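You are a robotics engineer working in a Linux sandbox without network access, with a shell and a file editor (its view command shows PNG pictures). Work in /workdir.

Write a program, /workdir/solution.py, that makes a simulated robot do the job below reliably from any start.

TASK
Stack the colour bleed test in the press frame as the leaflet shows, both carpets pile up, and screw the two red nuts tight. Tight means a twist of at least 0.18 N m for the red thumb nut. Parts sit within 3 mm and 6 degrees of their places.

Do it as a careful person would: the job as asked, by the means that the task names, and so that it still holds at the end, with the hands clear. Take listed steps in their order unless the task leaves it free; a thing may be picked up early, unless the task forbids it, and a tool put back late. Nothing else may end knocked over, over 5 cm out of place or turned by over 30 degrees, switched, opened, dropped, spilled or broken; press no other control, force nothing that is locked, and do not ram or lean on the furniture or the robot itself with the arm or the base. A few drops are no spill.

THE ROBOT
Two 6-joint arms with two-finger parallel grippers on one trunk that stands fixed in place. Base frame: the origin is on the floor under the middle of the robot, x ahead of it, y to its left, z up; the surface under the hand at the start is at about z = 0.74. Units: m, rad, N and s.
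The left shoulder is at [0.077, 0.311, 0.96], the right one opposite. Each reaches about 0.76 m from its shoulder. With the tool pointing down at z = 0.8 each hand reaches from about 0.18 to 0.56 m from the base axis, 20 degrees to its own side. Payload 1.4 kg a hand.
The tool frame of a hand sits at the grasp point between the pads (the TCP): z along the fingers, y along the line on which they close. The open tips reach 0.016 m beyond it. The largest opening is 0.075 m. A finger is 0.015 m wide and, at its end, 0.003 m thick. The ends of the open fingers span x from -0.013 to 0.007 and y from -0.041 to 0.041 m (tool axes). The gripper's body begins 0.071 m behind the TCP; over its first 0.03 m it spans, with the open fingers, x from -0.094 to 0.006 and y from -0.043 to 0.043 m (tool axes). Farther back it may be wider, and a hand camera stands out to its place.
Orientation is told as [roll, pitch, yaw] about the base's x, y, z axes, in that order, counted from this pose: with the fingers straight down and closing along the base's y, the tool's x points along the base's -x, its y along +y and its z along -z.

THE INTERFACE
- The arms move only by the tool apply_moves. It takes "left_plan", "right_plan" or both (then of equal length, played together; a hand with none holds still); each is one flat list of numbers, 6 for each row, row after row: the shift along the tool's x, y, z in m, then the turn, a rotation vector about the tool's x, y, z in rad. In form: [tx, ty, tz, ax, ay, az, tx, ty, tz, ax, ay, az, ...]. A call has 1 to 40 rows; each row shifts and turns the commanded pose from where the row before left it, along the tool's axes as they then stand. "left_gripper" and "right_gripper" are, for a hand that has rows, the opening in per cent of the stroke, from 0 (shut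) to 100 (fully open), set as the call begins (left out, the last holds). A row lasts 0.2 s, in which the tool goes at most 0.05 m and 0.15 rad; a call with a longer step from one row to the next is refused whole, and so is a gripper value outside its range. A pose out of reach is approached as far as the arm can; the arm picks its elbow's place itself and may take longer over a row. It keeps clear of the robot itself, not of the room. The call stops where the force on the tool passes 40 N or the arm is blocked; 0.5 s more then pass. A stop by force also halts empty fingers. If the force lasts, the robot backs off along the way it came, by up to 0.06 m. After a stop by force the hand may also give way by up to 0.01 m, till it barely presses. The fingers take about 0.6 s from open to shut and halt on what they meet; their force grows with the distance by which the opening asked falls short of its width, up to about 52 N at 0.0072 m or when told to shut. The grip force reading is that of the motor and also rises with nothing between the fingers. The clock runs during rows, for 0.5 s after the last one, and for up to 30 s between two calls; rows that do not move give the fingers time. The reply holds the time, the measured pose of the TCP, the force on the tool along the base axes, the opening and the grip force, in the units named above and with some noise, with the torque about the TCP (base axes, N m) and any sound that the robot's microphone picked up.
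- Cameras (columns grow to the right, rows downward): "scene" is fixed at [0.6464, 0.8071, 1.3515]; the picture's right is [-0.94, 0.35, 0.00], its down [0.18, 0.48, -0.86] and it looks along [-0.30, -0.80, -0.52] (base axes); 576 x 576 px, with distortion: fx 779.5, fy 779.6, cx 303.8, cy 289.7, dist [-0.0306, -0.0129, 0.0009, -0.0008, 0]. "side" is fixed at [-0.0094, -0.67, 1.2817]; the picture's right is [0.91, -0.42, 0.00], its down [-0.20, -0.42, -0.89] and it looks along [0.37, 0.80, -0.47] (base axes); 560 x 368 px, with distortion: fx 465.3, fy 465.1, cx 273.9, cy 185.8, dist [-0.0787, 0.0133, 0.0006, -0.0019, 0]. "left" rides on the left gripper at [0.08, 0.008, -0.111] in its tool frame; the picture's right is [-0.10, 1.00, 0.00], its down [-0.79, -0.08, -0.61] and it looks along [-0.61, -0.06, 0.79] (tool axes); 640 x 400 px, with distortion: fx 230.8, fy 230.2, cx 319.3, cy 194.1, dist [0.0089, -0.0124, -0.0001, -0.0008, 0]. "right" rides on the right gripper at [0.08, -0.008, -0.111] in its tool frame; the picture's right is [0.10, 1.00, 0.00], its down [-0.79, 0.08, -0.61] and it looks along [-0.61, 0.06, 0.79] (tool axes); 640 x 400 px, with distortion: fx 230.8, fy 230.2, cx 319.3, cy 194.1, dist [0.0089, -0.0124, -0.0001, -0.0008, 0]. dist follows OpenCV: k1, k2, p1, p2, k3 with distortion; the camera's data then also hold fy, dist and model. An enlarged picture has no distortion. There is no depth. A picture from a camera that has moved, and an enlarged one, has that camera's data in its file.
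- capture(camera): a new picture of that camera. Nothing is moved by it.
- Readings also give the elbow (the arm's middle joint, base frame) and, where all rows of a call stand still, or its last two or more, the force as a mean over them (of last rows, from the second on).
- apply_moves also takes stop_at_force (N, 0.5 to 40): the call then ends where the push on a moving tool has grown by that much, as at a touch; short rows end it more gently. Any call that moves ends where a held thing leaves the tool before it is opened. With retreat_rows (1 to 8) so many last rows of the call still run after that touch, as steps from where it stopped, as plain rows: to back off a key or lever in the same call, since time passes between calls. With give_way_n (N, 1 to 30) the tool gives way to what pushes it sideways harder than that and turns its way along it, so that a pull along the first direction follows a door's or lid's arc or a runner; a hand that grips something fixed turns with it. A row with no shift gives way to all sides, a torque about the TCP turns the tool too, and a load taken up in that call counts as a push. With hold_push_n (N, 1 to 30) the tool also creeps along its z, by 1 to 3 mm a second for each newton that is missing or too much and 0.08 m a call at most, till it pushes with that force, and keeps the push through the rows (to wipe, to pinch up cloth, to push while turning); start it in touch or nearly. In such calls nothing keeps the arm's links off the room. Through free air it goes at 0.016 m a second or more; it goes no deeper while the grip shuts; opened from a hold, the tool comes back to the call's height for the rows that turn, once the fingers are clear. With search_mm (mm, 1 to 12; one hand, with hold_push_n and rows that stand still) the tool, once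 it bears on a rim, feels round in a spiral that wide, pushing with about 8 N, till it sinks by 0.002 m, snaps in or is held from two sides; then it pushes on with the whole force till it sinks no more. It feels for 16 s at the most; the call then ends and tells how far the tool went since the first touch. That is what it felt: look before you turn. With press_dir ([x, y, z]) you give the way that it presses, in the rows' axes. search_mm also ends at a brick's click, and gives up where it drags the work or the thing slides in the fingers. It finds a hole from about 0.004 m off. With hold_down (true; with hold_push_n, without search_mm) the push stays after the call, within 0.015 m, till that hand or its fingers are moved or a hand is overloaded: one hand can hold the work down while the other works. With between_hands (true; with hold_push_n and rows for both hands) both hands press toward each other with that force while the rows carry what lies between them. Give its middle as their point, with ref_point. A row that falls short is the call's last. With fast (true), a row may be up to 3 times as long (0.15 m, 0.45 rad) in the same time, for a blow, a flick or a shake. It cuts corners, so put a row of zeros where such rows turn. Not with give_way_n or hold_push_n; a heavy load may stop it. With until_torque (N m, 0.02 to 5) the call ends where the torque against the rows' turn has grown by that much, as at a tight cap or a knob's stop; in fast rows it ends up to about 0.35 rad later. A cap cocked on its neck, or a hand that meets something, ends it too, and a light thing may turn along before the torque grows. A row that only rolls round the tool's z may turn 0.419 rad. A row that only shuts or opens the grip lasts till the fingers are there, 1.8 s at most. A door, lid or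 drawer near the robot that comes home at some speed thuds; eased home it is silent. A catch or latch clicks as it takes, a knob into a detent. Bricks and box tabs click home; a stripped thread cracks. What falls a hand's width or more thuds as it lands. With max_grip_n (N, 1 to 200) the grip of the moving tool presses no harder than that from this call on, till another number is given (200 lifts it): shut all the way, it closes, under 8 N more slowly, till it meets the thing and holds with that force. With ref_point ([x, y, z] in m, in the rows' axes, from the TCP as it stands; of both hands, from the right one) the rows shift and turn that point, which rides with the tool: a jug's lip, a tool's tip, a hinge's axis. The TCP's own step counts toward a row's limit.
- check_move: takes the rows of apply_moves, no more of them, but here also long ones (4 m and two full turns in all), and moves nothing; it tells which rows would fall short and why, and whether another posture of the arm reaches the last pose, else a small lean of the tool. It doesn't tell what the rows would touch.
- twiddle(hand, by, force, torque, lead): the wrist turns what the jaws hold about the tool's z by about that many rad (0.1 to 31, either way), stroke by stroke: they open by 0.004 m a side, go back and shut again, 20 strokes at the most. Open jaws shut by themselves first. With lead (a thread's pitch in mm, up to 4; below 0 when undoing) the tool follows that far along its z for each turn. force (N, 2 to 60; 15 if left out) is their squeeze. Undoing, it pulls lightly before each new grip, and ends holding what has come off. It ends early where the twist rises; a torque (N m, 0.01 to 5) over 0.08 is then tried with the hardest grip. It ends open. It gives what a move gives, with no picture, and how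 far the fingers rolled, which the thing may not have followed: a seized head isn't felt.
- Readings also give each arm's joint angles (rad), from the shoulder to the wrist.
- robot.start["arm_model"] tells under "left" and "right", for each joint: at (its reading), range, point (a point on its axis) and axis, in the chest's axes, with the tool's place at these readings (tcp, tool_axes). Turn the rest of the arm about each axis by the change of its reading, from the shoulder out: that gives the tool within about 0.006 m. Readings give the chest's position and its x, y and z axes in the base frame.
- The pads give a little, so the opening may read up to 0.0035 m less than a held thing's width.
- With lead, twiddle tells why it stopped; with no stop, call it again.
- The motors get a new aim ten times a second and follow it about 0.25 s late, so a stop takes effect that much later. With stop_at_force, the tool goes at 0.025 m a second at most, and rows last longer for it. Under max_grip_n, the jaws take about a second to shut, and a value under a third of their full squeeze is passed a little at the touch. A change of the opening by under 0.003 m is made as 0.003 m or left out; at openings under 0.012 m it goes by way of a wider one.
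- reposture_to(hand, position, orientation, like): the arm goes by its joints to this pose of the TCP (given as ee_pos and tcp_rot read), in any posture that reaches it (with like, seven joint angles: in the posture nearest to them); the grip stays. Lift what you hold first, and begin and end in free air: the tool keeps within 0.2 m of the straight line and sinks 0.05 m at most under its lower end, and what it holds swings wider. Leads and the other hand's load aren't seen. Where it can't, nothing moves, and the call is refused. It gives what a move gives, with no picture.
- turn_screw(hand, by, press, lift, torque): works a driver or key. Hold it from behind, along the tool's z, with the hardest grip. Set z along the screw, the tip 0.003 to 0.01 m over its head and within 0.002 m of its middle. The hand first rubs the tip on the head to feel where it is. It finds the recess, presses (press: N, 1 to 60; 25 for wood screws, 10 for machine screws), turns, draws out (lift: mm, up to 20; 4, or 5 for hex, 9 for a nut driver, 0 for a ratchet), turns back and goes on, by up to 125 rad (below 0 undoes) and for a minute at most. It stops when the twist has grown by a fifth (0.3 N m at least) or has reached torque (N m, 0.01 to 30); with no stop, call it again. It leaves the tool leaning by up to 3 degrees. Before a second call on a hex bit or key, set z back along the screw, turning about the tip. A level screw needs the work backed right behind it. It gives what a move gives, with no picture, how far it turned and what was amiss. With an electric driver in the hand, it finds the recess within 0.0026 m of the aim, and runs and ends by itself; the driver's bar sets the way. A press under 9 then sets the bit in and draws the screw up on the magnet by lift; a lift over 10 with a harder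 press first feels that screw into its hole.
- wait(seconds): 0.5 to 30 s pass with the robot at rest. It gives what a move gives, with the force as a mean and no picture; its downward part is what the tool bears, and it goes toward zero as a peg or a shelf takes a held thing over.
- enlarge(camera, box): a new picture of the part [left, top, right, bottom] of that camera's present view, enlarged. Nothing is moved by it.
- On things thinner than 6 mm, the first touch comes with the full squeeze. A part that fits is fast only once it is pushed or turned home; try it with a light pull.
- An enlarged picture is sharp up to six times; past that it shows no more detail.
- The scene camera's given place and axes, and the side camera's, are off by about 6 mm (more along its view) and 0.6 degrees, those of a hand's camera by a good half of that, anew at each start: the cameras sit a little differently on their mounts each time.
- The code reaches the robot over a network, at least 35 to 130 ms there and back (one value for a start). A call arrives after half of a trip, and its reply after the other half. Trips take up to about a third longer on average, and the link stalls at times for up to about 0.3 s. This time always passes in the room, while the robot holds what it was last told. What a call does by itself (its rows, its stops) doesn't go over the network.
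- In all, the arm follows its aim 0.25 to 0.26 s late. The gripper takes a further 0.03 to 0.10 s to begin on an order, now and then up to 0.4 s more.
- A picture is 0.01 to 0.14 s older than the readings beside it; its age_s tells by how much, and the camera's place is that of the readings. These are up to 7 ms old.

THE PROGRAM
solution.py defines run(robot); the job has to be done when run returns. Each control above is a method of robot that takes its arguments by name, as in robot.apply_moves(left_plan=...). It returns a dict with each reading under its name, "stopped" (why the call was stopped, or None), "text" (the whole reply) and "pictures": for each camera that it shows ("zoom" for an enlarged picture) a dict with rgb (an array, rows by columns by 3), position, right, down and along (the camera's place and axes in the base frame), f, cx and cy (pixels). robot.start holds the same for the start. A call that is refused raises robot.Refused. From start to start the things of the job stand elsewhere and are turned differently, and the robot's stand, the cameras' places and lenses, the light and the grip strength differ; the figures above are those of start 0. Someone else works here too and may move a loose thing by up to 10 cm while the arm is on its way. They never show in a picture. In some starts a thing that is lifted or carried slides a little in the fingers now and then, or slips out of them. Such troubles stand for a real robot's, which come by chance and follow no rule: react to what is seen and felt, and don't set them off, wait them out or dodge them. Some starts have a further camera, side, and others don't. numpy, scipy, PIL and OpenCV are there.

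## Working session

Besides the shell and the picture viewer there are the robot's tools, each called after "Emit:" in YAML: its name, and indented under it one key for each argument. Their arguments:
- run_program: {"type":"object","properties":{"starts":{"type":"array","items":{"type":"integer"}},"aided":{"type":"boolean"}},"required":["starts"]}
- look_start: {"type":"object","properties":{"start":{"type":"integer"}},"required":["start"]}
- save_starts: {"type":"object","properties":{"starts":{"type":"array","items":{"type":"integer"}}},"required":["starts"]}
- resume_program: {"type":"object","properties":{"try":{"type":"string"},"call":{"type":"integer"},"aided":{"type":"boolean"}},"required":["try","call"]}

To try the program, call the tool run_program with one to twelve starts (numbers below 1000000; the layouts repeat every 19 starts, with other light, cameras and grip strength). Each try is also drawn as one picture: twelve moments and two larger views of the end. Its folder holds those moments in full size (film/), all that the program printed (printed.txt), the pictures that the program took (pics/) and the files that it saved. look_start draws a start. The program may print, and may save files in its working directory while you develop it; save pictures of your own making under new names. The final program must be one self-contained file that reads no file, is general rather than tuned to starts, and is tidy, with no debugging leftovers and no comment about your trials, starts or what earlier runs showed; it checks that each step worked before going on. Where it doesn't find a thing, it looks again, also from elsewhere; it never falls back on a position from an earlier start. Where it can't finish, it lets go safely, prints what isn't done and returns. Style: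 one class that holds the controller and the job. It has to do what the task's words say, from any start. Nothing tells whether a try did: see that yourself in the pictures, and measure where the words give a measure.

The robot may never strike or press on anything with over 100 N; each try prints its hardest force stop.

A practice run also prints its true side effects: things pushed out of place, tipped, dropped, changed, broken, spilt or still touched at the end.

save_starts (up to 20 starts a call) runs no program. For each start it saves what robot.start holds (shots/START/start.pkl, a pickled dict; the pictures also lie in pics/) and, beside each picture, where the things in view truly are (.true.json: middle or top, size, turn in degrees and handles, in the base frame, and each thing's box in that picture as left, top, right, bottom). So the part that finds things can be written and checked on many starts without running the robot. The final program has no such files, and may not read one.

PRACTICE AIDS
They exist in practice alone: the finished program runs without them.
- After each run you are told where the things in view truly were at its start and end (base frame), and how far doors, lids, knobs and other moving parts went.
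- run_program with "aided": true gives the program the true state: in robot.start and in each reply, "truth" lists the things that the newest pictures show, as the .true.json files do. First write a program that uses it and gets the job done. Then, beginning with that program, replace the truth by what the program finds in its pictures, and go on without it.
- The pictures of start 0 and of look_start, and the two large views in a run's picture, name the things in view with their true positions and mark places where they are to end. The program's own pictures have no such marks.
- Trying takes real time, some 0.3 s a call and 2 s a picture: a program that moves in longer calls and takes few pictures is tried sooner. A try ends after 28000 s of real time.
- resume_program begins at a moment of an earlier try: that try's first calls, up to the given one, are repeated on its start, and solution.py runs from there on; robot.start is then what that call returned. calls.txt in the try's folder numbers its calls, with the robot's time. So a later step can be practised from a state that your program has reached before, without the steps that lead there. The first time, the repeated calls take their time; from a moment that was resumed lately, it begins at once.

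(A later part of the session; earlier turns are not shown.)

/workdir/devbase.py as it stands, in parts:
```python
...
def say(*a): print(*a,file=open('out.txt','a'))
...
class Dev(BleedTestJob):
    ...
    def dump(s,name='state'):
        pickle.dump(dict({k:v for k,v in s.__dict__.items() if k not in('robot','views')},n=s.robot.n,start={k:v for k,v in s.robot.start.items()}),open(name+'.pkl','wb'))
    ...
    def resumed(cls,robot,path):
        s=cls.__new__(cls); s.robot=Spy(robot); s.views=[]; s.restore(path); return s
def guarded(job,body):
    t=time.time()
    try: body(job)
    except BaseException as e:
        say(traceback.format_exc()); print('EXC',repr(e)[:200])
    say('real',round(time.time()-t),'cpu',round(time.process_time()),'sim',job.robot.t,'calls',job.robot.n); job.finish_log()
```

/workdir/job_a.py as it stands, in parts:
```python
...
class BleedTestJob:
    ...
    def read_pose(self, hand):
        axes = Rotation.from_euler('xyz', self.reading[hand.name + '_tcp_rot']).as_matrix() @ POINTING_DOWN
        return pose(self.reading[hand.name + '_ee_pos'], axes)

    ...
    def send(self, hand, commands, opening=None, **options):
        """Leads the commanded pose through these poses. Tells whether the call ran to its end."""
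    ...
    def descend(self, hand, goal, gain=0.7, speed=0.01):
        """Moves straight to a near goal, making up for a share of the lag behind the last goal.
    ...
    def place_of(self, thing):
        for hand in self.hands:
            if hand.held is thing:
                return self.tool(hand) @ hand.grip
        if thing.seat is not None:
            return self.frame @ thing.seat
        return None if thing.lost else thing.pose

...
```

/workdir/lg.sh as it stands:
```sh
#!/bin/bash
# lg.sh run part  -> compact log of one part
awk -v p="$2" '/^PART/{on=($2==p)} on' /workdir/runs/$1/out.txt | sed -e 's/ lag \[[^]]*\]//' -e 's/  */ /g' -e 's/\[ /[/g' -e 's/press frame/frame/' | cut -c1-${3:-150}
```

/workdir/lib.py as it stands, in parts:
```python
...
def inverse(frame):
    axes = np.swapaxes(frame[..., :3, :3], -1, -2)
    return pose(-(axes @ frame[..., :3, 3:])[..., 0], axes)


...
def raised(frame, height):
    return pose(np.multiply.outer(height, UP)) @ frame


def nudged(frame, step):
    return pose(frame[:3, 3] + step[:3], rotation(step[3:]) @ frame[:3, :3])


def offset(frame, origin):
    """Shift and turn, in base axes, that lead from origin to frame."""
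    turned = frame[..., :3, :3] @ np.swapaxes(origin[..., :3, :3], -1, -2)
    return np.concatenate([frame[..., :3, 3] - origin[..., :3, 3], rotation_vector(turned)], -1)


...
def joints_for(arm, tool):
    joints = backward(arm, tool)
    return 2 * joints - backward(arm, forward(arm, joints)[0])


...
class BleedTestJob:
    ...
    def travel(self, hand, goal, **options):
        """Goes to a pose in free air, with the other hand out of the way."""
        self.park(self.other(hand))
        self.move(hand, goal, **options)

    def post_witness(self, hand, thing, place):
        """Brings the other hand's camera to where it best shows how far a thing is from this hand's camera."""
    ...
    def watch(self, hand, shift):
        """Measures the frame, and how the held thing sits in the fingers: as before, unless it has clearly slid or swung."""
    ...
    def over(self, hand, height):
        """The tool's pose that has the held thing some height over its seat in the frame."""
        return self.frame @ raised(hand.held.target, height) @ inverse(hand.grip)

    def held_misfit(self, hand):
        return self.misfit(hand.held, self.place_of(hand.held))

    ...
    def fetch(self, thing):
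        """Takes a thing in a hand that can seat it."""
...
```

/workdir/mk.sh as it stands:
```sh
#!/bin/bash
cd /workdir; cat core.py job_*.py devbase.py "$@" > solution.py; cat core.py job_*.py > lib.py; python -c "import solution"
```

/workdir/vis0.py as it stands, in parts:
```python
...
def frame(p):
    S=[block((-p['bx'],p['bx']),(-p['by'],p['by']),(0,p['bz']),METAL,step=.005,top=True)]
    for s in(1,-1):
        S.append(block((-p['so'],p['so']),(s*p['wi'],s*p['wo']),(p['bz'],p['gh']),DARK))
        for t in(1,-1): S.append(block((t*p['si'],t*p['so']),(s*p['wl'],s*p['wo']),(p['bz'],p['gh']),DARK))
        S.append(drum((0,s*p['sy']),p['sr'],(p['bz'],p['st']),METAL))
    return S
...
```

```bash
cd /workdir && ./lg.sh 025_start12 8 | head -70; tail -1 runs/025_start*/out.txt
```

```text
PART 8 thumb nut 480 673.4
 REGROUP 480 Trouble('no hand can bring the thumb nut to its place')
 fit [486, 489] thumb nut 0.77 [72, 96] [-1.4 0.7 1.5 -0. -0. 0.1]
 fit [486, 489] thumb nut 0.81 [101, 97] [-1. 0.8 3.9 -12.8 -41. 0.6]
 fit [486, 489] thumb nut 0.81 [100, 96] [-1. -2. 4. -2.7 -37.6 0.6]
 fit [486, 489] thumb nut 0.81 [100, 96] [-1. -2. 4. -2.7 -37.6 0.6]
 REGROUP 489 Trouble('no hand can bring the thumb nut to its place')
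 fit [494, 497] thumb nut 0.76 [72, 96] [-1.7 0.6 1.8 -0. -0. 0.1]
 fit [494, 497] thumb nut 0.86 [27, 0] [3.4 -4.2 -0.2 0. -0. 0.7]
 fit [494, 497] thumb nut 0.81 [101, 96] [-1.3 0.9 4.7 -5.7 -40.9 -1.9]
 fit [494, 497] thumb nut 0.87 [28, 0] [3.8 -2.9 -1.2 27.6 4.1 -0.5]
 fit [494, 497] thumb nut 0.81 [101, 96] [-0.4 0.2 4.8 -1.6 -37.4 -2. ]
 fit [494, 497] thumb nut 0.81 [103, 96] [-0.2 0. 1.3 0.7 -14.1 -1.3]
 PICK left cost 1.1 yaw -75 tilt 13 shift [-0.0008 0.0031 0.0213]
 fit [501] thumb nut 0.04 [90] [1.1 0.5 -0. -0. -0. -0. ]
 REGROUP 501 Trouble('the thumb nut is not where it was')
 squeeze 504 0.0615 0.0
 fit [510, 513] thumb nut 0.03 [102, 95] [0.6 1.4 -0.2 -12. 3. -0. ]
 fit [510, 513] thumb nut 0.03 [101, 96] [0.8 1.7 -0.3 -15.4 4.1 0.1]
 fit [513, 516] thumb nut 0.04 [96, 96] [-0.3 2. -0.7 -15.2 -2.6 0. ]
 fit [513, 516] thumb nut 0.04 [95, 96] [-0.2 2.2 -0.1 -16.7 -1.4 0. ]
 fit [516, 519] thumb nut 0.03 [96, 96] [0.7 1.5 -0.1 -10.4 6.7 -0. ]
 fit [516, 519] thumb nut 0.03 [96, 96] [0.3 1.3 -0.7 -8.9 2.6 0. ]
 fit [519, 522] thumb nut 0.79 [0, 110] [-0.8 -1.2 -0.1 0. -0. -0.6]
 fit [519, 522] thumb nut 0.80 [0, 108] [-0.9 -1.6 -0.6 30.2 -18.9 -0.5]
 fit [519, 522] thumb nut 0.04 [96, 0] [2.1 -0.4 0.6 1.8 16.2 0. ]
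 fit [519, 522] thumb nut 0.04 [95, 0] [2.2 -0.1 0.6 -1.1 17.5 0.2]
 TRUTH FOUND thumb nut true [-186. -248. 10.] 115.0 0 mine-true [-1.8 -4.9 -6.1] yaw -89.8 tilt 2.3
 REGROUP 522 Trouble('no hand can bring the thumb nut to its place')
 fit [528, 531] thumb nut 0.77 [72, 96] [-1.6 0.5 1.7 -0. -0. -1.8]
 fit [528, 531] thumb nut 0.86 [25, 0] [1.6 -4.6 -0.4 0. -0. -0.5]
 fit [528, 531] thumb nut 0.81 [102, 97] [-1.1 0.7 4.4 -2.7 -47.5 0.5]
 fit [528, 531] thumb nut 0.87 [25, 0] [2.5 -2.8 -1.9 20.4 -5.2 -0.4]
 fit [528, 531] thumb nut 0.81 [101, 96] [2.6 2.2 4.3 -13. -37.2 0.7]
 fit [528, 531] thumb nut 0.81 [99, 96] [2.5 2.4 4.9 -28.1 -14.5 -1.7]
 TRUTH FOUND thumb nut true [0. 72. 80.] 56.0 0 mine-true [51.1 106.9 -75.3] yaw -89.8 tilt 1.4
 PICK left cost 1.2 yaw -105 tilt 13 shift [0.0008 0.0031 0.0213]
 fit [535] thumb nut 0.03 [90] [1.5 -0.2 0. -0. 0. 0.1]
 REGROUP 535 Trouble('the thumb nut is not where it was')
 squeeze 538 0.0616 0.1
 fit [543, 546] thumb nut 0.04 [102, 95] [0.2 -0.7 0.1 6. 0.9 -0. ]
 fit [543, 546] thumb nut 0.04 [101, 96] [0.6 -0.3 0.4 1.6 4.8 0. ]
 fit [546, 549] thumb nut 0.04 [96, 96] [-0.4 0.3 -0.9 -0.2 -3.2 -0. ]
 fit [546, 549] thumb nut 0.04 [96, 96] [-0.1 0.4 -0.2 -3.4 0.5 0. ]
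 fit [549, 552] thumb nut 0.03 [96, 97] [-0.6 -0.5 -0.2 6.1 -3.9 0. ]
 fit [549, 552] thumb nut 0.03 [95, 96] [-0.2 -1. 0.3 9.8 0. 0. ]
 fit [552, 555] thumb nut 0.80 [0, 110] [-1.5 -0.6 -0.1 0. -0. -0.3]
 fit [552, 555] thumb nut 0.80 [0, 107] [-1.6 -1.1 -0.8 33.3 -22. -0.1]
 fit [552, 555] thumb nut 0.05 [96, 0] [-0.3 -1.8 0.2 13.9 -3.4 0. ]
 fit [552, 555] thumb nut 0.05 [96, 0] [0.1 -1.8 0.3 13.7 0.5 0. ]
 TRUTH FOUND thumb nut true [-186. -248. 10.] 115.0 0 mine-true [-2.2 -3.6 -5.6] yaw -89.8 tilt 0.3
 REGROUP 555 Trouble('no hand can bring the thumb nut to its place')
 fit [561, 564] thumb nut 0.76 [72, 96] [-1.5 0.6 1.6 -0. -0. 0.2]
 fit [561, 564] thumb nut 0.80 [100, 96] [-1.2 1.1 4.4 14.2 -43.2 0.6]
 fit [561, 564] thumb nut 0.80 [99, 96] [3.4 1.6 4.4 11.1 -42. 0.3]
 fit [561, 564] thumb nut 0.80 [99, 96] [3.4 1.6 4.5 11. -42.2 0.3]
 TRUTH FOUND thumb nut true [-186. -248. 10.] 115.0 0 mine-true [0.7 -2.1 -1.1] yaw -89.8 tilt 2.8
 REGROUP 564 Trouble('no hand can bring the thumb nut to its place')
 fit [569, 572] thumb nut 0.79 [72, 96] [-1.5 -2.3 1.6 -0. -0. -0.1]
 fit [569, 572] thumb nut 0.86 [28, 0] [4.1 -3.7 -0.2 0. 0. 0.7]
 fit [569, 572] thumb nut 0.82 [101, 96] [-1. -2.1 4.3 -3.5 -39.8 0.7]
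 fit [569, 572] thumb nut 0.87 [27, 0] [4.3 -2.9 -0.8 26. 3.6 -0.4]
 fit [569, 572] thumb nut 0.82 [101, 96] [0.1 -0.3 4.8 -11.3 -36.4 0.8]
 fit [569, 572] thumb nut 0.82 [103, 96] [0.2 -0.2 0.4 -16.7 -6.8 -1.7]
 TRUTH FOUND thumb nut true [0. 72. 80.] 56.0 0 mine-true [50. 106.8 -74.2] yaw -89.8 tilt 1.6
 PICK left cost 1.1 yaw -75 tilt 13 shift [-0.0008 0.0031 0.0213]
 fit [576] thumb nut 0.03 [91] [1. 0.3 -0. -0. 0. 0.1]
 REGROUP 576 Trouble('the thumb nut is not where it was')
 squeeze 579 0.0616 0.1
real 1593 cpu 867 sim 994.3 calls 582tail: option used in invalid context -- 1
```

```bash
cd /workdir && ./lg.sh 025_start11 5 | grep -v "fit.*frame" | head -190
```

```text
PART 5 pressure bar 314 408.9
 PICK left cost 1.1 yaw -96 tilt 14 shift [0. 0.0032 0.0303]
 fit [318] pressure bar 0.87 [159] [-1.1 -2.2 0.9 -0.1 0. 4.3]
 step 319 err [0.3 -0.1 2.9 -4.4 -5.1 3.6] 
 fit [321] pressure bar 0.86 [146] [0.1 0. -0.2 -0.1 0. -1.5]
 step 322 err [-0.4 0.6 1.9 -6.4 -5.5 7.2] 
 step 323 err [-1.5 1.7 -0.9 3.2 2.2 4. ] 
 step 324 err [-1.5 1.5 -0.4 5.9 3.4 2.7] 
 squeeze 325 0.0091 35.4
 WITNESS 328 True [-263. -97. 259.]
 fit [330, 332] pressure bar 0.85 [90, 260] [0. 1.2 1.1 -2.8 -1.3 5. ]
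 fit [330, 332] pressure bar 0.85 [90, 260] [0. 1.2 1.1 -3.7 -6.2 4.4]
 TRUTH watch pressure bar true [1. 1. 127.] -90.0 0 mine-true [0.2 -0.1 -0.6] yaw -89.7 tilt 0.2
 step 333 err [-0.7 1.5 1.2 -0.9 -0.6 5.3] h 51.2
 step 334 err [-0.3 0.6 0.7 -3.7 -0.8 3.6] h 45.7
 fit [339, 341] pressure bar 0.84 [88, 258] [0.3 0.4 1. 1. 0. 1.8]
 fit [339, 341] pressure bar 0.84 [88, 258] [0.3 0.4 1. 1.2 -0.1 2. ]
 TRUTH watch pressure bar true [0. 0. 110.] -90.0 0 mine-true [0.3 -0.2 -0.3] yaw -90.0 tilt 0.1
 step 342 err [-1.6 0.2 0.7 -4.6 2.3 0.3] h 41.7
 step 343 err [0.5 -0.1 3.1 -4.6 -5.5 1.6] h 41.6
 step 344 err [-0.5 0.6 -0.9 0.9 3.5 -0.3] h 36.1
 step 345 err [0.6 0.4 -1.7 -0.1 0.5 2.1] h 34.8
 step 346 err [0.4 -0.1 3. -1.1 -0.5 1.7] h 34.0
 WIGGLE 347 0.003 [-0.3 -0.1 0.3 1.1 1.7 -5.9]
 step 348 err [0. -0.5 2.8 -0.9 0.8 -3.5] h 33.8
 WIGGLE 349 0.004 [-0.8 1.1 -4.3 6.6 3.5 7.9]
 step 350 err [-0.9 0.5 -1.8 5.7 4.3 4.4] h 29.2
 step 351 err [-1.1 0.5 -0.9 3. 1.2 3.5] h 23.6
 step 352 err [-1.2 0.8 1.5 1.4 -1.1 -0.5] h 19.5
 step 353 err [-1.3 0.8 1.7 2.7 -0.6 -0. ] h 13.2
 step 354 err [-1. 0.7 1. 3.3 0.8 -1.6] h 6.0
 step 355 err [-1.7 0.1 3.9 2.3 2.9 -2.1] h 2.4
 fit [357, 359] pressure bar 0.76 [46, 232] [-1.7 0.4 0.7 10.9 -0.1 -24.6]
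 fit [357, 359] pressure bar 0.85 [46, 229] [-0.2 0.6 -0.6 32.6 -3.4 -1.4]
 TRUTH watch pressure bar true [1. -1. 68.] -90.0 2 mine-true [-0.2 0.1 0.2] yaw -90.2 tilt 2.1
 REGROUP 359 Trouble('the pressure bar has caught on its way down')
 WITNESS 366 True [-262. -95. 259.]
 fit [370, 372] pressure bar 0.85 [93, 260] [-0. -0.5 -0.3 0.8 0.4 2. ]
 fit [370, 372] pressure bar 0.85 [93, 260] [-0. -0.5 -0.3 1.1 1.7 2.4]
 TRUTH watch pressure bar true [1. 0. 123.] -90.0 1 mine-true [-0.5 -0.1 1.3] yaw -89.9 tilt 0.5
 step 373 err [-2.5 1.4 -2.7 2.1 3.1 5.1] h 47.3
 step 374 err [-0.5 0. 3.4 0.7 0.6 -3.7] h 48.4
 fit [379, 381] pressure bar 0.70 [91, 260] [0.7 0.1 2. 0.7 1.1 2.4]
 fit [379, 381] pressure bar 0.70 [92, 260] [0.7 0.2 1.9 1.4 4.2 3.7]
 TRUTH watch pressure bar true [2. -2. 114.] -90.0 0 mine-true [-0.3 0.9 0.5] yaw -90.2 tilt 0.1
 step 382 err [-0.6 0.5 2.1 -0.5 -0.8 1.5] h 43.1
 step 383 err [-0.4 0.3 1.3 -2.5 -2.6 1.6] h 39.8
 step 384 err [0.2 0.2 0.4 -4.7 -5.1 2.7] h 37.4
 step 385 err [0.2 -0.7 3.4 -4.6 -2.4 -0.2] h 34.4
 WIGGLE 386 0.003 [1.7 -1.5 0.2 -6.9 -6.5 -0.4]
 step 387 err [2. -2.2 3.7 -11.5 -8.9 -2.3] h 34.7
 WIGGLE 388 0.004 [0.2 -0.1 0.5 0.1 3.9 5. ]
 step 389 err [2.4 -1.5 3.4 -11.5 -6.2 3.2] h 34.4
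 WIGGLE 390 0.005 [-0.1 -0.3 0.2 -1.2 -4.7 -7.1]
 step 391 err [2.5 -1.1 3.2 -10.8 -9.2 1.5] h 34.3
 WIGGLE 392 0.005 [0.2 -0.6 0.8 0.7 2.9 -0.2]
 step 393 err [2.6 -1.1 3. -12.7 -10.1 3.1] h 34.0
 REGROUP 393 Trouble('the pressure bar does not go down into its place')
 step 400 err [-1.8 -1.2 1. -1.6 1.7 -5.2] h -40.3
 step 401 err [-1.1 -0.9 0.6 -1.6 1.7 -7.2] h -48.8
 step 402 err [-0.5 -1.8 3.3 -6.4 -0.4 -2.8] h -50.0
 step 403 err [-0.5 -1.5 5.1 -4.2 0.4 1.3] h -50.3
 squeeze 405 0.0241 0.0
 PICK left cost 1.2 yaw -134 tilt 14 shift [0. 0.0032 0.0303]
 fit [409] pressure bar 0.87 [147] [0.8 -1.6 0.3 -0.1 0.1 -53.6]
 step 410 err [-1. 0. 4.4 -1.9 -0.9 7.8] 
 fit [412] pressure bar 0.87 [147] [0.2 0. -0.2 -0.2 0.2 0.7]
 step 413 err [-0.9 0.3 2.8 -7. -5.7 4.7] 
 step 414 err [-2.9 1.1 0.2 1.5 4.8 -6. ] 
 step 415 err [-2.2 0.6 -0.7 2.7 5.1 -5.2] 
 squeeze 416 0.0092 34.7
 WITNESS 419 True [-262. -96. 261.]
 fit [424, 426] pressure bar 0.75 [92, 260] [0.6 0.1 2.7 -3. -0.1 6.5]
 fit [424, 426] pressure bar 0.75 [91, 260] [0.4 0.1 2.8 -5.7 -1.5 3.3]
 TRUTH watch pressure bar true [0. -3. 128.] -90.0 0 mine-true [0.3 0.6 -0.2] yaw -89.9 tilt 0.3
 step 427 err [-2.9 -0.6 -2.5 -0.2 0.2 -1. ] h 47.5
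 step 428 err [-0.7 -1.5 2.7 -2.9 -4.4 -4. ] h 47.7
 fit [431, 433] pressure bar 0.82 [88, 260] [-0.5 0.5 -0.4 0.2 -1.1 -3.2]
 fit [431, 433] pressure bar 0.82 [88, 260] [-0.4 0.6 -0.3 0. -3.6 -3.4]
 TRUTH watch pressure bar true [1. -1. 112.] -90.0 0 mine-true [-0.7 -0.5 0.1] yaw -90.5 tilt 0.3
 step 434 err [-0.7 0.6 2.6 -1.8 -2.6 -0.9] h 43.6
 step 435 err [0.1 0.8 1.8 -4.5 -3.6 3.1] h 40.3
 step 436 err [-0. 0.7 0.1 -2.7 1. 3. ] h 37.1
 step 437 err [1.3 0.4 2.6 -0.7 3.3 3.9] h 33.6
 WIGGLE 438 0.003 [0.2 -1. -0.1 -6.1 -5.9 -4.2]
 step 439 err [1.9 0.2 2.1 -6.3 -2.3 2.6] h 33.1
 step 440 err [1.7 -0.4 8. -7.7 -4.8 2.6] h 32.5
 WIGGLE 441 0.003 [0.5 -0.6 0.2 -4.1 -5.6 0.3]
 step 442 err [2.1 -1. 7.9 -11.8 -10.5 2.7] h 32.4
 WIGGLE 443 0.004 [0. -1.1 0.1 1.1 -1.9 6.9]
 step 444 err [1.8 -2.5 8. -11.6 -12.8 4.9] h 32.5
 WIGGLE 445 0.005 [-0.2 0.2 0. 1.7 -0.6 -8.3]
 step 446 err [2. -2.1 7.3 -10.4 -15.6 -2.3] h 31.9
 WIGGLE 447 0.005 [-0.4 -0.9 0.7 0.5 4. 2.4]
 step 448 err [1.3 -3.2 7.4 -11.1 -12.6 -1.2] h 31.9
 REGROUP 448 Trouble('the pressure bar does not go down into its place')
 WITNESS 455 True [-262. -96. 259.]
 fit [458, 460] pressure bar 0.84 [102, 261] [-0.1 -0.4 -0.1 11.7 -1. -22.7]
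 fit [458, 460] pressure bar 0.84 [103, 261] [-0. -0.4 -0.2 14. -2.2 -21.4]
 TRUTH watch pressure bar true [0. -2. 128.] -91.0 1 mine-true [0. -0.1 -0.3] yaw -91.4 tilt 0.8
 step 461 err [-4.7 -1. -5.5 7.5 6.5 -12.4] h 44.4
 step 462 err [-1.5 -0.1 -0.2 -0.5 2.4 1.7] h 44.8
 fit [464, 466] pressure bar 0.85 [91, 257] [-0.1 0.3 -0.2 3. -1.3 -0.6]
 fit [464, 466] pressure bar 0.85 [91, 257] [-0. 0.3 -0.2 3.8 -5.1 0.2]
 TRUTH watch pressure bar true [1. 0. 111.] -90.0 0 mine-true [-0.5 -0.6 -0.3] yaw -89.8 tilt 0.2
 step 467 err [-0.5 0.7 1.2 -1.3 -2.9 4.8] h 42.2
 step 468 err [0.5 -0.2 3.2 -4.9 -3.8 1.8] h 41.8
 step 469 err [0.1 0.7 2.1 -2.6 -1.8 1.5] h 39.1
 step 470 err [1.2 0.4 2.2 -2.5 -1.9 0.1] h 33.2
 step 471 err [0.5 -0.2 8.2 -4.4 -2.2 -1. ] h 32.7
 WIGGLE 472 0.003 [2.7 -1.3 -0.2 -8.5 -11.3 2.2]
 step 473 err [3.2 -1.4 7.9 -13.4 -15. 1.6] h 32.4
 WIGGLE 474 0.004 [1.5 -1.2 0.8 -2.7 -4.4 -0.3]
 step 475 err [3.7 -2.9 7.6 -17.4 -21.5 -2.8] h 32.1
 WIGGLE 476 0.005 [-0.3 -1.3 1.1 -1.6 1.8 0.6]
 step 477 err [3.5 -3.9 7.9 -21.6 -22.2 -1.6] h 32.4
 WIGGLE 478 0.005 [-0.2 -0.1 0.5 3.2 6.8 0.9]
 step 479 err [2.9 -3.5 7. -21.9 -21.1 -1. ] h 31.5
 REGROUP 479 Trouble('the pressure bar does not go down into its place')
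 step 486 err [-2. -0.5 0.1 1.4 -2.9 -3.1] h -40.7
 step 487 err [-0.8 -1.4 1.1 0.8 -3.6 -6.1] h -47.7
 step 488 err [-0.3 -1.8 3.7 -3.4 -2.4 -6.5] h -49.1
 step 489 err [0.7 -2.2 3.5 -14. 0.8 -0.2] h -51.4
 squeeze 491 0.0241 0.0
 PICK left cost 1.2 yaw -135 tilt 14 shift [0. 0.0032 0.0303]
 fit [495] pressure bar 0.87 [153] [1.4 -1.9 0.3 -0.2 0.2 -21.9]
 step 496 err [-2.7 -1.3 5.3 -5.5 -3.1 -1.4] 
 fit [498] pressure bar 0.87 [145] [-0.1 -0.1 -0.2 -0.2 0.1 -0.7]
 step 499 err [-1.9 -0.1 2.7 -7.6 -5.4 -6.1] 
 step 500 err [-2.1 1.3 -0.1 2.6 3.4 -4.8] 
 step 501 err [-0.8 1.5 -1.1 4.7 5.6 -3.6] 
 squeeze 502 0.0094 34.2
 WITNESS 505 True [-262. -97. 259.]
 fit [510, 512] pressure bar 0.84 [93, 260] [-0.1 -0.1 1. -3.4 -0.9 -1.3]
 fit [510, 512] pressure bar 0.84 [92, 260] [-0.1 -0.1 1.1 -4.7 -4.4 -2.7]
 TRUTH watch pressure bar true [-2. -2. 127.] -90.0 0 mine-true [-0. -0.3 0.2] yaw -90.5 tilt 0.2
 step 513 err [-3.8 -1.3 0.1 -0.3 -3. -5.3] h 50.1
 step 514 err [-1.5 0.1 2.4 0.2 -1.2 3. ] h 47.4
 fit [518, 520] pressure bar 0.84 [89, 260] [0.2 0.2 0.7 -0.1 -0.6 1. ]
 fit [518, 520] pressure bar 0.84 [88, 260] [0.2 0.2 0.7 -0.3 -4. 1. ]
 TRUTH watch pressure bar true [3. 0. 113.] -90.0 0 mine-true [-0.2 0.3 -0.5] yaw -89.8 tilt 0.2
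 step 521 err [-0.1 1.4 -0.7 -0.5 2.4 4.2] h 43.3
 step 522 err [0.2 0.9 -0.2 -2.6 0.2 2.9] h 41.9
 fit [527, 529] pressure bar 0.83 [86, 256] [0. -0.1 0. -0.4 -0.2 0.5]
 fit [527, 529] pressure bar 0.83 [86, 256] [0. -0.1 0. -0.5 -0.6 0.5]
 TRUTH watch pressure bar true [2. 0. 108.] -90.0 0 mine-true [-0.4 -0.4 0.2] yaw -89.9 tilt 0.1
 step 530 err [-1.5 1.4 -3.7 -2. 6.1 2.6] h 37.3
 step 531 err [-0.1 0.7 1.6 -3.1 1.8 3.6] h 40.1
 step 532 err [0.3 -0.1 2.3 -2.7 -1.6 -0.6] h 39.3
 step 533 err [1.1 -0.6 3.9 -5.3 -6.3 1.9] h 34.9
 WIGGLE 534 0.003 [0. -0.6 -1.1 1. -1.9 -3. ]
 step 535 err [0.7 -1.8 3. -4. -8.8 -3.8] h 34.1
 WIGGLE 536 0.004 [0.1 -0.5 -0.3 0.6 1.6 -2.1]
 step 537 err [0.7 -2.6 2.8 -3.6 -8.4 -6.8] h 33.9
 WIGGLE 538 0.005 [-2.5 1.1 -2.9 7.2 10.8 8. ]
 step 539 err [-1.5 -1.1 0.1 3.7 2.4 1.3] h 31.0
 step 540 err [-1.4 -0.9 3.8 3.6 2.3 2.6] h 28.3
 WIGGLE 541 0.003 [-0.5 -0.3 -6.6 -3.4 1.6 -5.7]
 step 542 err [-1.3 -0. -3.5 0.1 4. 0.7] h 21.0
 step 543 err [-0.9 0.1 1.2 -1.9 2.9 0.2] h 19.2
 step 544 err [-1.3 0.2 2.1 -3.8 1. -0.5] h 13.7
 step 545 err [-1.2 0.4 1.2 -1.9 3.8 -1.2] h 6.2
 step 546 err [-0.9 0.2 3.2 -2.1 3.9 0.7] h 1.7
 fit [548, 550] pressure bar 0.80 [50, 231] [-0.8 0.9 0.7 12.6 -0.2 -23.4]
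 fit [548, 550] pressure bar 0.83 [46, 230] [-0.2 1. 0.3 22.8 -0.5 -14.8]
 TRUTH watch pressure bar true [0. -1. 68.] -91.0 2 mine-true [-0.5 0.6 0.2] yaw -91.3 tilt 0.8
 squeeze 552 0.0242 0.0
 fit [555, 557] pressure bar 0.81 [82, 282] [-0.1 -0.1 0.5 -1. -4.2 -10.8]
 MISFIT 0.1 0.5 0.4
 TRUTH END pressure bar true [0. 0. 66.] -91.0 0 mine-true [-0.1 -0. 0.5] yaw -90.6 tilt 0.2
DONE 5 call 557
```

```bash
cd /workdir && ./lg.sh 025_start4 6 | head -90; for s in 1 4 11 12; do echo start $s; awk '/^PART/{p=$2} /WIGGLE/{w[p]++} END{for(i=0;i<9;i++) printf "%d ", w[i]; print ""}' runs/025_start$s/out.txt; tail -n1 runs/025_start$s/out.txt; done
```

```text
PART 6 press load 368 519.9
 PICK left cost 1.1 yaw -105 tilt 14 shift [0.0008 0.0031 0.0293]
 fit [372] press load 0.85 [95] [-0.9 2.1 1. -0. -0. 4.8]
 step 373 err [0.8 3.9 -5.1 8.2 2. 0.4] 
 fit [375] press load 0.85 [96] [-0.7 -0.3 0.4 -0. 0. -0.4]
 step 376 err [1.4 0.2 5.1 -3.8 -2.7 -2.6] 
 step 377 err [1.4 0.7 2. -1.7 -2.2 -2.5] 
 step 378 err [-0. 0.2 -0.6 -1. -0.7 -2.8] 
 squeeze 379 0.0492 55.8
 WITNESS 382 True [-57. -327. 270.]
 fit [384] frame 0.82 [200] [3.3 1.4 1.4 -4. -3. 6. ]
 fit [386] frame 0.84 [245] [-1.2 -1.8 -0.1 -0.4 -1.3 -6.6]
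 fit [384, 386] press load 0.84 [70, 81] [0.3 2. -0.8 -0.6 0.8 0. ]
 fit [384, 386] press load 0.84 [70, 81] [0.2 2.2 -0.8 -3.6 5. -2. ]
 TRUTH watch press load true [-1. 1. 133.] -114.0 1 mine-true [-0.1 -0.5 0.3] yaw -90.0 tilt 1.0
 step 387 err [-1.5 0.5 1.5 -1.1 -2. -3.1] h 37.5
 step 388 err [0.5 -0.7 4.7 -8.6 -10. -1.6] h 35.7
 fit [390] frame 0.77 [224] [-0.1 0.2 -0. -0.3 -1.6 -0.9]
 fit [392] frame 0.85 [246] [-1. -1.9 -0.1 -0.1 -0.6 -6.4]
 fit [390, 392] press load 0.85 [65, 82] [-0.1 0.1 -0.1 0.1 0.5 -0.1]
 fit [390, 392] press load 0.85 [65, 82] [-0.1 0.1 -0.1 -0.2 2.8 -1.9]
 TRUTH watch press load true [2. -1. 129.] -114.0 1 mine-true [-0.1 -0.2 0.4] yaw -89.9 tilt 0.8
 step 393 err [-1.8 1.4 -0.5 1.8 4. -1.8] h 29.5
 step 394 err [0.1 0.3 -0.2 -0.7 0.8 -1.7] h 27.8
 fit [396] frame 0.77 [214] [-0.4 0.2 1.7 2.2 4.1 -1.2]
 fit [398] frame 0.82 [248] [-0.7 -2.4 -1.6 -1.8 -4.1 -5.4]
 fit [396, 398] press load 0.83 [63, 79] [0.4 0.9 1. -1. 0.5 -0.1]
 fit [396, 398] press load 0.84 [61, 81] [0.2 0.6 1. -23.8 8.3 -0.3]
 TRUTH watch press load true [2. 0. 121.] -114.0 0 mine-true [-0.7 0.2 -0.9] yaw -89.9 tilt 0.4
 step 399 err [-0.5 1.6 -1.5 2.6 7.1 -1. ] h 25.4
 step 400 err [1.5 0.6 0.8 -3.8 -1.2 0.6] h 25.3
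 step 401 err [0.8 0.8 0.7 -3.3 0.3 -0.4] h 23.7
 step 402 err [1. 0.6 0.8 -3.9 -1.4 -0.1] h 23.3
 step 403 err [0.2 0.7 -0.5 2.6 -0.5 0.3] h 21.5
 step 404 err [-0.9 -0.1 -0.4 2.8 -0.3 -1.7] h 21.1
 step 405 err [0.3 -1. 0.9 2.7 -1. -1.5] h 17.9
 step 406 err [1. -2.1 5.9 -1.1 -4.3 -2.3] h 16.7
 WIGGLE 407 0.003 [0.2 0.2 -0.5 -1.1 -5.3 6. ]
 step 408 err [1.2 -2. 5.4 -4.7 -11.9 4.5] h 16.2
 WIGGLE 409 0.004 [0.2 -0.2 -0.1 -3.8 -3.6 -6. ]
 step 410 err [1.3 -2.2 5.1 -7.8 -15.1 -2.2] h 16.0
 WIGGLE 411 0.005 [0.1 -0.4 0.3 -1.3 0.4 4.7]
 step 412 err [1.3 -2.4 5.6 -8.3 -14.9 1.8] h 16.5
 WIGGLE 413 0.005 [0. -1.1 -0.2 1.1 4.3 -3.3]
 step 414 err [1.2 -3. 5. -8.9 -9.6 -2.2] h 15.8
 REGROUP 414 Trouble('the press load does not go down into its place')
 WITNESS 421 True [-58. -328. 271.]
 fit [423] frame 0.84 [227] [-0. -0.4 -1.7 -1.3 -4.9 0.1]
 fit [426] frame 0.81 [266] [-1.2 -1.4 -0.3 -1.4 0.6 -2.5]
 fit [423, 426] press load 0.79 [70, 83] [-0.4 -0.9 -1. 0.5 -0.2 -0. ]
 fit [423, 426] press load 0.80 [70, 82] [-0.4 -0.9 -1.1 5.6 -2. -1.4]
 TRUTH watch press load true [0. -2. 143.] -114.0 0 mine-true [0.3 0.3 0.2] yaw -90.0 tilt 0.1
 step 427 err [-1.7 0.6 1. 0.9 1.3 -2. ] h 37.0
 step 428 err [-0.3 -0.3 0.2 -0.1 -1.1 -3.3] h 31.2
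 fit [430] frame 0.84 [223] [0.4 0.1 -0.4 -0.6 -2.9 0.5]
 fit [432] frame 0.82 [239] [-1.8 -1.7 0.4 -0.6 2.3 -1.2]
 fit [430, 432] press load 0.82 [66, 80] [-0.1 -0.2 -0.1 0.3 0.3 -0. ]
 fit [430, 432] press load 0.82 [66, 80] [-0.1 -0.1 -0.2 5.8 0.5 -1.1]
 TRUTH watch press load true [1. 0. 125.] -114.0 0 mine-true [-0.2 -0.5 -0.5] yaw -89.9 tilt 0.1
 step 433 err [-0.1 -0.2 -0.3 1.2 2.9 -2. ] h 26.7
 step 434 err [-0.1 0.1 -0.3 -1.3 0.2 -2.9] h 24.2
 step 435 err [-0.2 0.1 0.7 -1.4 0.1 -2.8] h 23.7
 step 436 err [-0.2 1. -1.6 0. -0.9 3.4] h 15.4
 step 437 err [-0.4 0.1 1.3 -2.3 1.3 2. ] h 12.2
 step 438 err [-0.3 0.2 0.2 -2.3 1.4 2.2] h 4.9
 step 439 err [0.1 0.4 1.4 -0.8 1.2 3.8] h -0.1
 fit [441] frame 0.78 [169] [0.3 0.2 0.3 -0.4 -0.9 2.1]
 fit [443] frame 0.80 [240] [-2.1 -2.2 0.3 0.3 2.1 -2.2]
 fit [441, 443] press load 0.87 [67, 75] [0.2 0. -0. 0.2 0.1 0. ]
 fit [441, 443] press load 0.87 [67, 75] [0.2 0.2 0. 6.2 -1.2 -0.2]
 TRUTH watch press load true [0. 0. 93.] -114.0 0 mine-true [0.5 -0.5 0.1] yaw -89.8 tilt 0.1
 squeeze 445 0.0644 0.0
 fit [448] frame 0.85 [262] [-1. -0.4 -0.4 1. 2.8 -1.1]
 fit [450] frame 0.83 [260] [-1.2 -1.5 0.5 -0.7 0.2 -0.2]
 fit [448, 450] press load 0.84 [85, 110] [0.5 -0.2 -0.2 -0. 1. -0.5]
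 MISFIT 0.6 -0.2 0.0
 TRUTH END press load true [0. 0. 93.] -114.0 0 mine-true [0.6 -0.2 -0.2] yaw -90.0 tilt 0.1
DONE 6 call 450
start 1
4 0 2 1 0 3 3 0 1 
real 1394 cpu 115 sim 1287.7 calls 724
start 4
1 0 0 0 0 0 4 1 0 
real 1401 cpu 147 sim 1313.5 calls 711
start 11
1 0 0 0 0 19 0 0 2 
real 1630 cpu 159 sim 1519.9 calls 855
start 12
1 0 0 0 0 0 0 0 0 
real 1593 cpu 867 sim 994.3 calls 582
```

```bash
cd /workdir && grep -h -A1 "MISFIT" runs/025_start*/out.txt | grep -v "^--" | paste - - | sed -e 's/  */ /g' | cut -c1-150; grep -h "SCREW\|DOWN" runs/025_start*/out.txt | cut -c1-200
```

```text
 MISFIT 0.7 0.2 0.1	 TRUTH END red carpet true [ 0. 0. 20.] -90.0 0 mine-true [0.5 0.5 0.2] yaw -90.3 tilt 0.2
 MISFIT 1.2 0.4 0.4	 TRUTH END white felt true [-1. 1. 28.] -90.0 0 mine-true [-0.1 -0.5 0.4] yaw -89.7 tilt 0.4
 MISFIT 0.6 0.3 0.6	 TRUTH END amber plate true [-1. 0. 34.] -90.0 0 mine-true [0.4 0. 0.3] yaw -90.1 tilt 0.6
 MISFIT 0.5 0.3 0.9	 TRUTH END blue carpet true [ 1. 0. 42.] -90.0 0 mine-true [-0.4 0.2 0.3] yaw -89.7 tilt 1.0
 MISFIT 1.0 0.3 0.2	 TRUTH END white felt true [-1. -1. 50.] -90.0 0 mine-true [ 0. 0.6 -0.2] yaw -89.9 tilt 0.2
 MISFIT 0.7 0.1 0.8	 TRUTH END pressure bar true [-1. 0. 66.] -90.0 0 mine-true [0.2 0.1 0.1] yaw -89.9 tilt 0.5
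 MISFIT 0.7 -0.1 0.1	 TRUTH END press load true [ 0. 1. 93.] -48.0 0 mine-true [ 0.2 -0.1 -0.1] yaw -89.9 tilt 0.3
 MISFIT 0.7 0.5 0.0	 TRUTH END thumb nut true [ 0. 72. 80.] -159.0 0 mine-true [-0.7 0.1 0.5] yaw -90.0 tilt 0.2
 MISFIT 0.7 -0.1 0.2	 TRUTH END thumb nut true [ 0. -72. 80.] -122.0 0 mine-true [ 0.5 -0.7 -0.1] yaw -90.0 tilt 0.7
 MISFIT 0.8 0.3 0.3	 TRUTH END red carpet true [ 1. -1. 20.] -90.0 0 mine-true [-0.3 0.5 0.3] yaw -90.5 tilt 0.3
 MISFIT 1.2 0.2 0.2	 TRUTH END white felt true [ 1. -1. 28.] -90.0 0 mine-true [-0. 0.2 0.2] yaw -89.8 tilt 0.3
 MISFIT 1.0 0.3 0.2	 TRUTH END amber plate true [-1. 1. 34.] -90.0 0 mine-true [ 0.2 -0.4 0.3] yaw -89.7 tilt 0.2
 MISFIT 0.6 0.4 0.1	 TRUTH END blue carpet true [ 1. 0. 42.] -90.0 0 mine-true [-0.4 -0.2 0.4] yaw -89.9 tilt 0.2
 MISFIT 1.1 0.5 0.1	 TRUTH END white felt true [ 1. -1. 50.] -90.0 0 mine-true [-0. 0.4 -0. ] yaw -90.0 tilt 0.1
 MISFIT 0.1 0.5 0.4	 TRUTH END pressure bar true [ 0. 0. 66.] -91.0 0 mine-true [-0.1 -0. 0.5] yaw -90.6 tilt 0.2
 MISFIT 0.9 0.1 0.1	 TRUTH END press load true [ 1. 0. 93.] 108.0 0 mine-true [-0.3 0.3 0.1] yaw -90.0 tilt 0.3
 MISFIT 0.2 -1.1 0.1	 TRUTH END thumb nut true [ 0. 72. 80.] 97.0 0 mine-true [-0.2 0.1 -1.1] yaw -90.0 tilt 0.5
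 MISFIT 0.1 -0.1 0.1	 TRUTH END thumb nut true [ 0. -72. 80.] -92.0 0 mine-true [ 0.1 -0.2 -0.1] yaw -90.0 tilt 0.5
 MISFIT 0.7 0.3 0.5	 TRUTH END red carpet true [ 1. 0. 20.] -90.0 0 mine-true [-0.4 -0.3 0.3] yaw -89.7 tilt 0.5
 MISFIT 0.9 0.3 0.2	 TRUTH END white felt true [-1. -1. 28.] -90.0 0 mine-true [0.3 0.5 0.3] yaw -90.2 tilt 0.2
 MISFIT 0.9 0.2 0.2	 TRUTH END amber plate true [ 0. 1. 34.] -90.0 0 mine-true [-0.4 -0.2 0.2] yaw -89.8 tilt 0.2
 MISFIT 1.1 -0.0 0.5	 TRUTH END blue carpet true [-1. 1. 42.] -90.0 0 mine-true [ 0.3 -1.8 -0. ] yaw -89.7 tilt 0.5
 MISFIT 0.5 0.4 0.1	 TRUTH END white felt true [ 0. -1. 50.] -90.0 0 mine-true [-0.1 0.5 -0.1] yaw -90.0 tilt 0.1
 MISFIT 0.7 0.6 0.9	 TRUTH END pressure bar true [ 0. 0. 66.] 90.0 0 mine-true [-0.5 0.7 0.6] yaw -90.1 tilt 0.6
 MISFIT 1.1 -0.6 0.2	 TRUTH END press load true [-1. 1. 93.] -167.0 0 mine-true [ 0.2 -0.5 -0.6] yaw -90.0 tilt 0.4
 MISFIT 0.4 0.2 0.1	 TRUTH END thumb nut true [ 0. 72. 80.] 56.0 0 mine-true [-0.5 -0.1 0.2] yaw -89.9 tilt 0.3
 MISFIT 1.0 -0.1 0.4	 TRUTH END red carpet true [ 0. -1. 20.] -90.0 0 mine-true [-0.1 2. -0.1] yaw -90.0 tilt 0.4
 MISFIT 0.8 0.1 0.0	 TRUTH END white felt true [ 1. -1. 28.] -90.0 0 mine-true [-0.6 0.4 0.1] yaw -89.9 tilt 0.0
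 MISFIT 0.5 0.5 0.4	 TRUTH END amber plate true [ 1. 0. 34.] -90.0 0 mine-true [-0.5 0.1 0.5] yaw -90.0 tilt 0.4
 MISFIT 2.1 0.2 0.1	 TRUTH END blue carpet true [ 0. -1. 42.] -90.0 0 mine-true [-0.1 -1.1 0.2] yaw -90.0 tilt 0.2
 MISFIT 1.1 0.5 0.2	 TRUTH END white felt true [ 0. -1. 50.] -90.0 0 mine-true [ 0.3 -0. 0. ] yaw -90.0 tilt 0.2
 MISFIT 1.1 0.4 0.7	 TRUTH END pressure bar true [-1. 0. 66.] -90.0 0 mine-true [-0.1 0.3 0.4] yaw -90.0 tilt 0.4
 MISFIT 0.6 -0.2 0.0	 TRUTH END press load true [ 0. 0. 93.] -114.0 0 mine-true [ 0.6 -0.2 -0.2] yaw -90.0 tilt 0.1
 MISFIT 0.8 -0.1 0.2	 TRUTH END thumb nut true [ 0. 72. 80.] -144.0 0 mine-true [-0.8 0.4 -0.1] yaw -90.0 tilt 0.7
 MISFIT 0.5 0.6 0.1	 TRUTH END thumb nut true [ 0. -72. 80.] 67.0 0 mine-true [-0.5 -0.2 0.6] yaw -90.0 tilt 0.4
  SCREW 612 left False 6.71 [0.03, 0.24, 0.05]
  SCREW 677 right False 7.00 [0.14, -0.31, 0.16]
  DOWN True [([0.485, -0.025, 0.806], -90.0, 0), ([0.485, -0.097, 0.812], -105.0, 0), ([0.486, 0.047, 0.811], -173.0, 0), ([0.485, -0.025, 0.783], -90.0, 0)]
  SCREW 693 left True 7.01 [0.09, -0.02, -0.03]
  DOWN True [([0.484, -0.024, 0.805], -90.0, 0), ([0.485, -0.097, 0.811], -176.0, 0), ([0.486, 0.047, 0.811], -173.0, 0), ([0.485, -0.025, 0.783], -90.0, 0)]
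  SCREW 708 right True 7.19 [0.14, 0.21, -0.07]
  DOWN True [([0.484, -0.024, 0.805], -90.0, 0), ([0.485, -0.097, 0.811], -176.0, 0), ([0.486, 0.047, 0.811], 176.0, 0), ([0.485, -0.025, 0.783], -90.0, 0)]
  SCREW 723 left True 7.06 [0.05, 0.21, -0.09]
  SCREW 759 left False 6.71 [-0.3, -0.31, 0.06]
  SCREW 824 right False 7.00 [-0.41, 0.47, 0.3]
  DOWN True [([0.436, 0.025, 0.805], -90.0, 0), ([0.435, -0.047, 0.811], -99.0, 0), ([0.436, 0.097, 0.811], 113.0, 0), ([0.435, 0.025, 0.783], -90.0, 0)]
  SCREW 839 left True 6.97 [0.04, -0.08, -0.04]
  DOWN True [([0.436, 0.025, 0.805], -90.0, 0), ([0.435, -0.047, 0.811], -101.0, 0), ([0.436, 0.097, 0.811], 113.0, 0), ([0.435, 0.025, 0.783], -90.0, 0)]
  SCREW 854 left True 7.00 [-0.3, -0.17, 0.02]
  SCREW 607 right False 6.71 [-0.21, 0.27, 0.07]
  SCREW 680 left False 7.01 [-0.26, -0.19, 0.23]
  DOWN True [([0.385, 0.026, 0.805], -90.0, 0), ([0.385, -0.047, 0.811], 83.0, 0), ([0.385, 0.097, 0.811], -160.0, 0), ([0.385, 0.025, 0.783], -90.0, 0)]
  SCREW 695 right True 7.06 [-0.04, -0.02, -0.08]
  DOWN True [([0.385, 0.026, 0.805], -90.0, 0), ([0.385, -0.047, 0.811], 69.0, 0), ([0.385, 0.097, 0.811], -160.0, 0), ([0.385, 0.025, 0.783], -90.0, 0)]
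  SCREW 710 left True 7.06 [0.06, 0.14, -0.1]
```

```bash
cd /workdir && cat > e14.py <<'EOF'
def helix(job,hand,centre,R,turns=2,decay=1.5,per=8):
    n=int((turns+decay)*per); k=np.arange(1,n+1); a=k*2*np.pi/per
    r=R*np.minimum(np.minimum(k/3,1),(n-k)/(decay*per)); share=np.minimum(k/(turns*per*0.7),1)
    start=hand.command; d=offset(centre,start)
    pts=np.c_[r*np.cos(a),r*np.sin(a),np.zeros((n,4))]+share[:,None]*d
    job.send(hand,np.array([nudged(start,p) for p in pts]))
def body(job):
    t=job.things[5]; hand=job.fetch(t)
    job.travel(hand,job.over(hand,t.entry+0.025),speed=0.02); job.post_witness(hand,t,job.frame@raised(t.target,t.entry))
    job.watch(hand,0.005); job.descend(hand,job.over(hand,t.entry+0.016),0.8); job.dump('bar'); say('CALL',job.robot.n)
    rng=np.random.default_rng(1); c0=hand.command.copy()
    for R,turns,decay,per in ((0.0,1,0.5,8),(0.002,1,1.5,8),(0.003,1,1.5,8),(0.0045,1,2,8),(0.003,1,2,5),(0.005,1,3,5)):
        L=[];V=[]
        for i in range(9):
            helix(job,hand,nudged(c0,np.r_[rng.uniform(-.002,.002,3),0,0,0]),R,turns,decay,per)
            lag=offset(job.read_pose(hand),hand.command)*1e3; jl=(hand.joints-joints_for(hand.arm,hand.command))*1e3
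            if R in(0.0,0.0045):
                a=job.held_misfit(hand); p0=inverse(job.frame)@job.place_of(t); f,g=job.frame,hand.grip; job.watch(hand,0.002); p1=inverse(job.frame)@job.place_of(t); job.frame,hand.grip=f,g
                p0=inverse(job.frame)@job.place_of(t); V.append(offset(p1,p0)*1e3)
            say('X',R,per,lag.round(1),jl.round(1),V[-1].round(1) if V else ''); L.append(np.r_[lag,jl])
        say('STD',R,per,np.std(L[1:],0).round(2),np.std(V,0).round(2) if V else '')
def run(robot): guarded(Dev.resumed(robot,'/workdir/runs/025_start11/p4.pkl'),body)
EOF
./mk.sh e14.py; grep -n "^314\|^ *314" runs/025_start11/calls.txt | head -2; sed -n 312,316p runs/025_start11/calls.txt | cut -c1-150
```

```text
314:314 409.0 s enlarge
312 407.6 s enlarge
313 408.9 s wait
314 409.0 s enlarge
315 420.6 s apply_moves
316 423.2 s apply_moves
```

Emit:
resume_program:
  try: "runs/025_start11"
  call: 314
  aided: true

```text
start 11: the program ran to its end; ended at 764 s after 170 calls; force stops 0; side effects: bl top is still touched; picture: runs/026_start11/film.png
truly, at the start (base frame, m): red carpet specimen middle [0.338, 0.222, 0.757], turned -55.0 degrees; white felt pad middle [0.401, 0.263, 0.755], turned -54.0 degrees; amber divider plate middle [0.506, -0.215, 0.755], turned -110.0 degrees; blue carpet specimen middle [0.435, -0.192, 0.757], turned -106.0 degrees; white felt pad middle [0.464, 0.303, 0.755], turned -59.0 degrees; pressure bar middle [0.247, 0.066, 0.754], turned -95.0 degrees; press load middle [0.547, -0.04, 0.771], turned 110.0 degrees; red thumb nut middle [0.275, -0.215, 0.75], turned -91.0 degrees; red thumb nut middle [0.326, -0.064, 0.75], turned 97.0 degrees; press frame middle [0.435, 0.025, 0.783], turned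 -90.0 degrees; specimen rest middle [0.401, 0.263, 0.746], turned -57.0 degrees; specimen rest middle [0.47, -0.204, 0.746], turned -108.0 degrees; blue tube plug middle [0.276, 0.453, 0.747], turned 1.0 degrees; blue tube plug middle [0.356, 0.453, 0.747], turned 1.0 degrees
truly, at the end (base frame, m): red carpet specimen middle [0.436, 0.024, 0.76], turned -90.0 degrees; white felt pad middle [0.436, 0.024, 0.768], turned -90.0 degrees; amber divider plate middle [0.434, 0.026, 0.774], turned -90.0 degrees; blue carpet specimen middle [0.436, 0.025, 0.782], turned -90.0 degrees; white felt pad middle [0.436, 0.024, 0.79], turned -90.0 degrees; pressure bar middle [0.43, 0.025, 0.858], turned -90.0 degrees; press load middle [0.547, -0.04, 0.771], turned 110.0 degrees; red thumb nut middle [0.275, -0.215, 0.75], turned -91.0 degrees; red thumb nut middle [0.326, -0.064, 0.75], turned 97.0 degrees; press frame middle [0.435, 0.025, 0.783], turned -90.0 degrees; specimen rest middle [0.47, -0.204, 0.746], turned -108.0 degrees; specimen rest middle [0.401, 0.263, 0.746], turned -57.0 degrees; leaflet middle [0.74, 0.031, 0.873], turned -95.0 degrees
```

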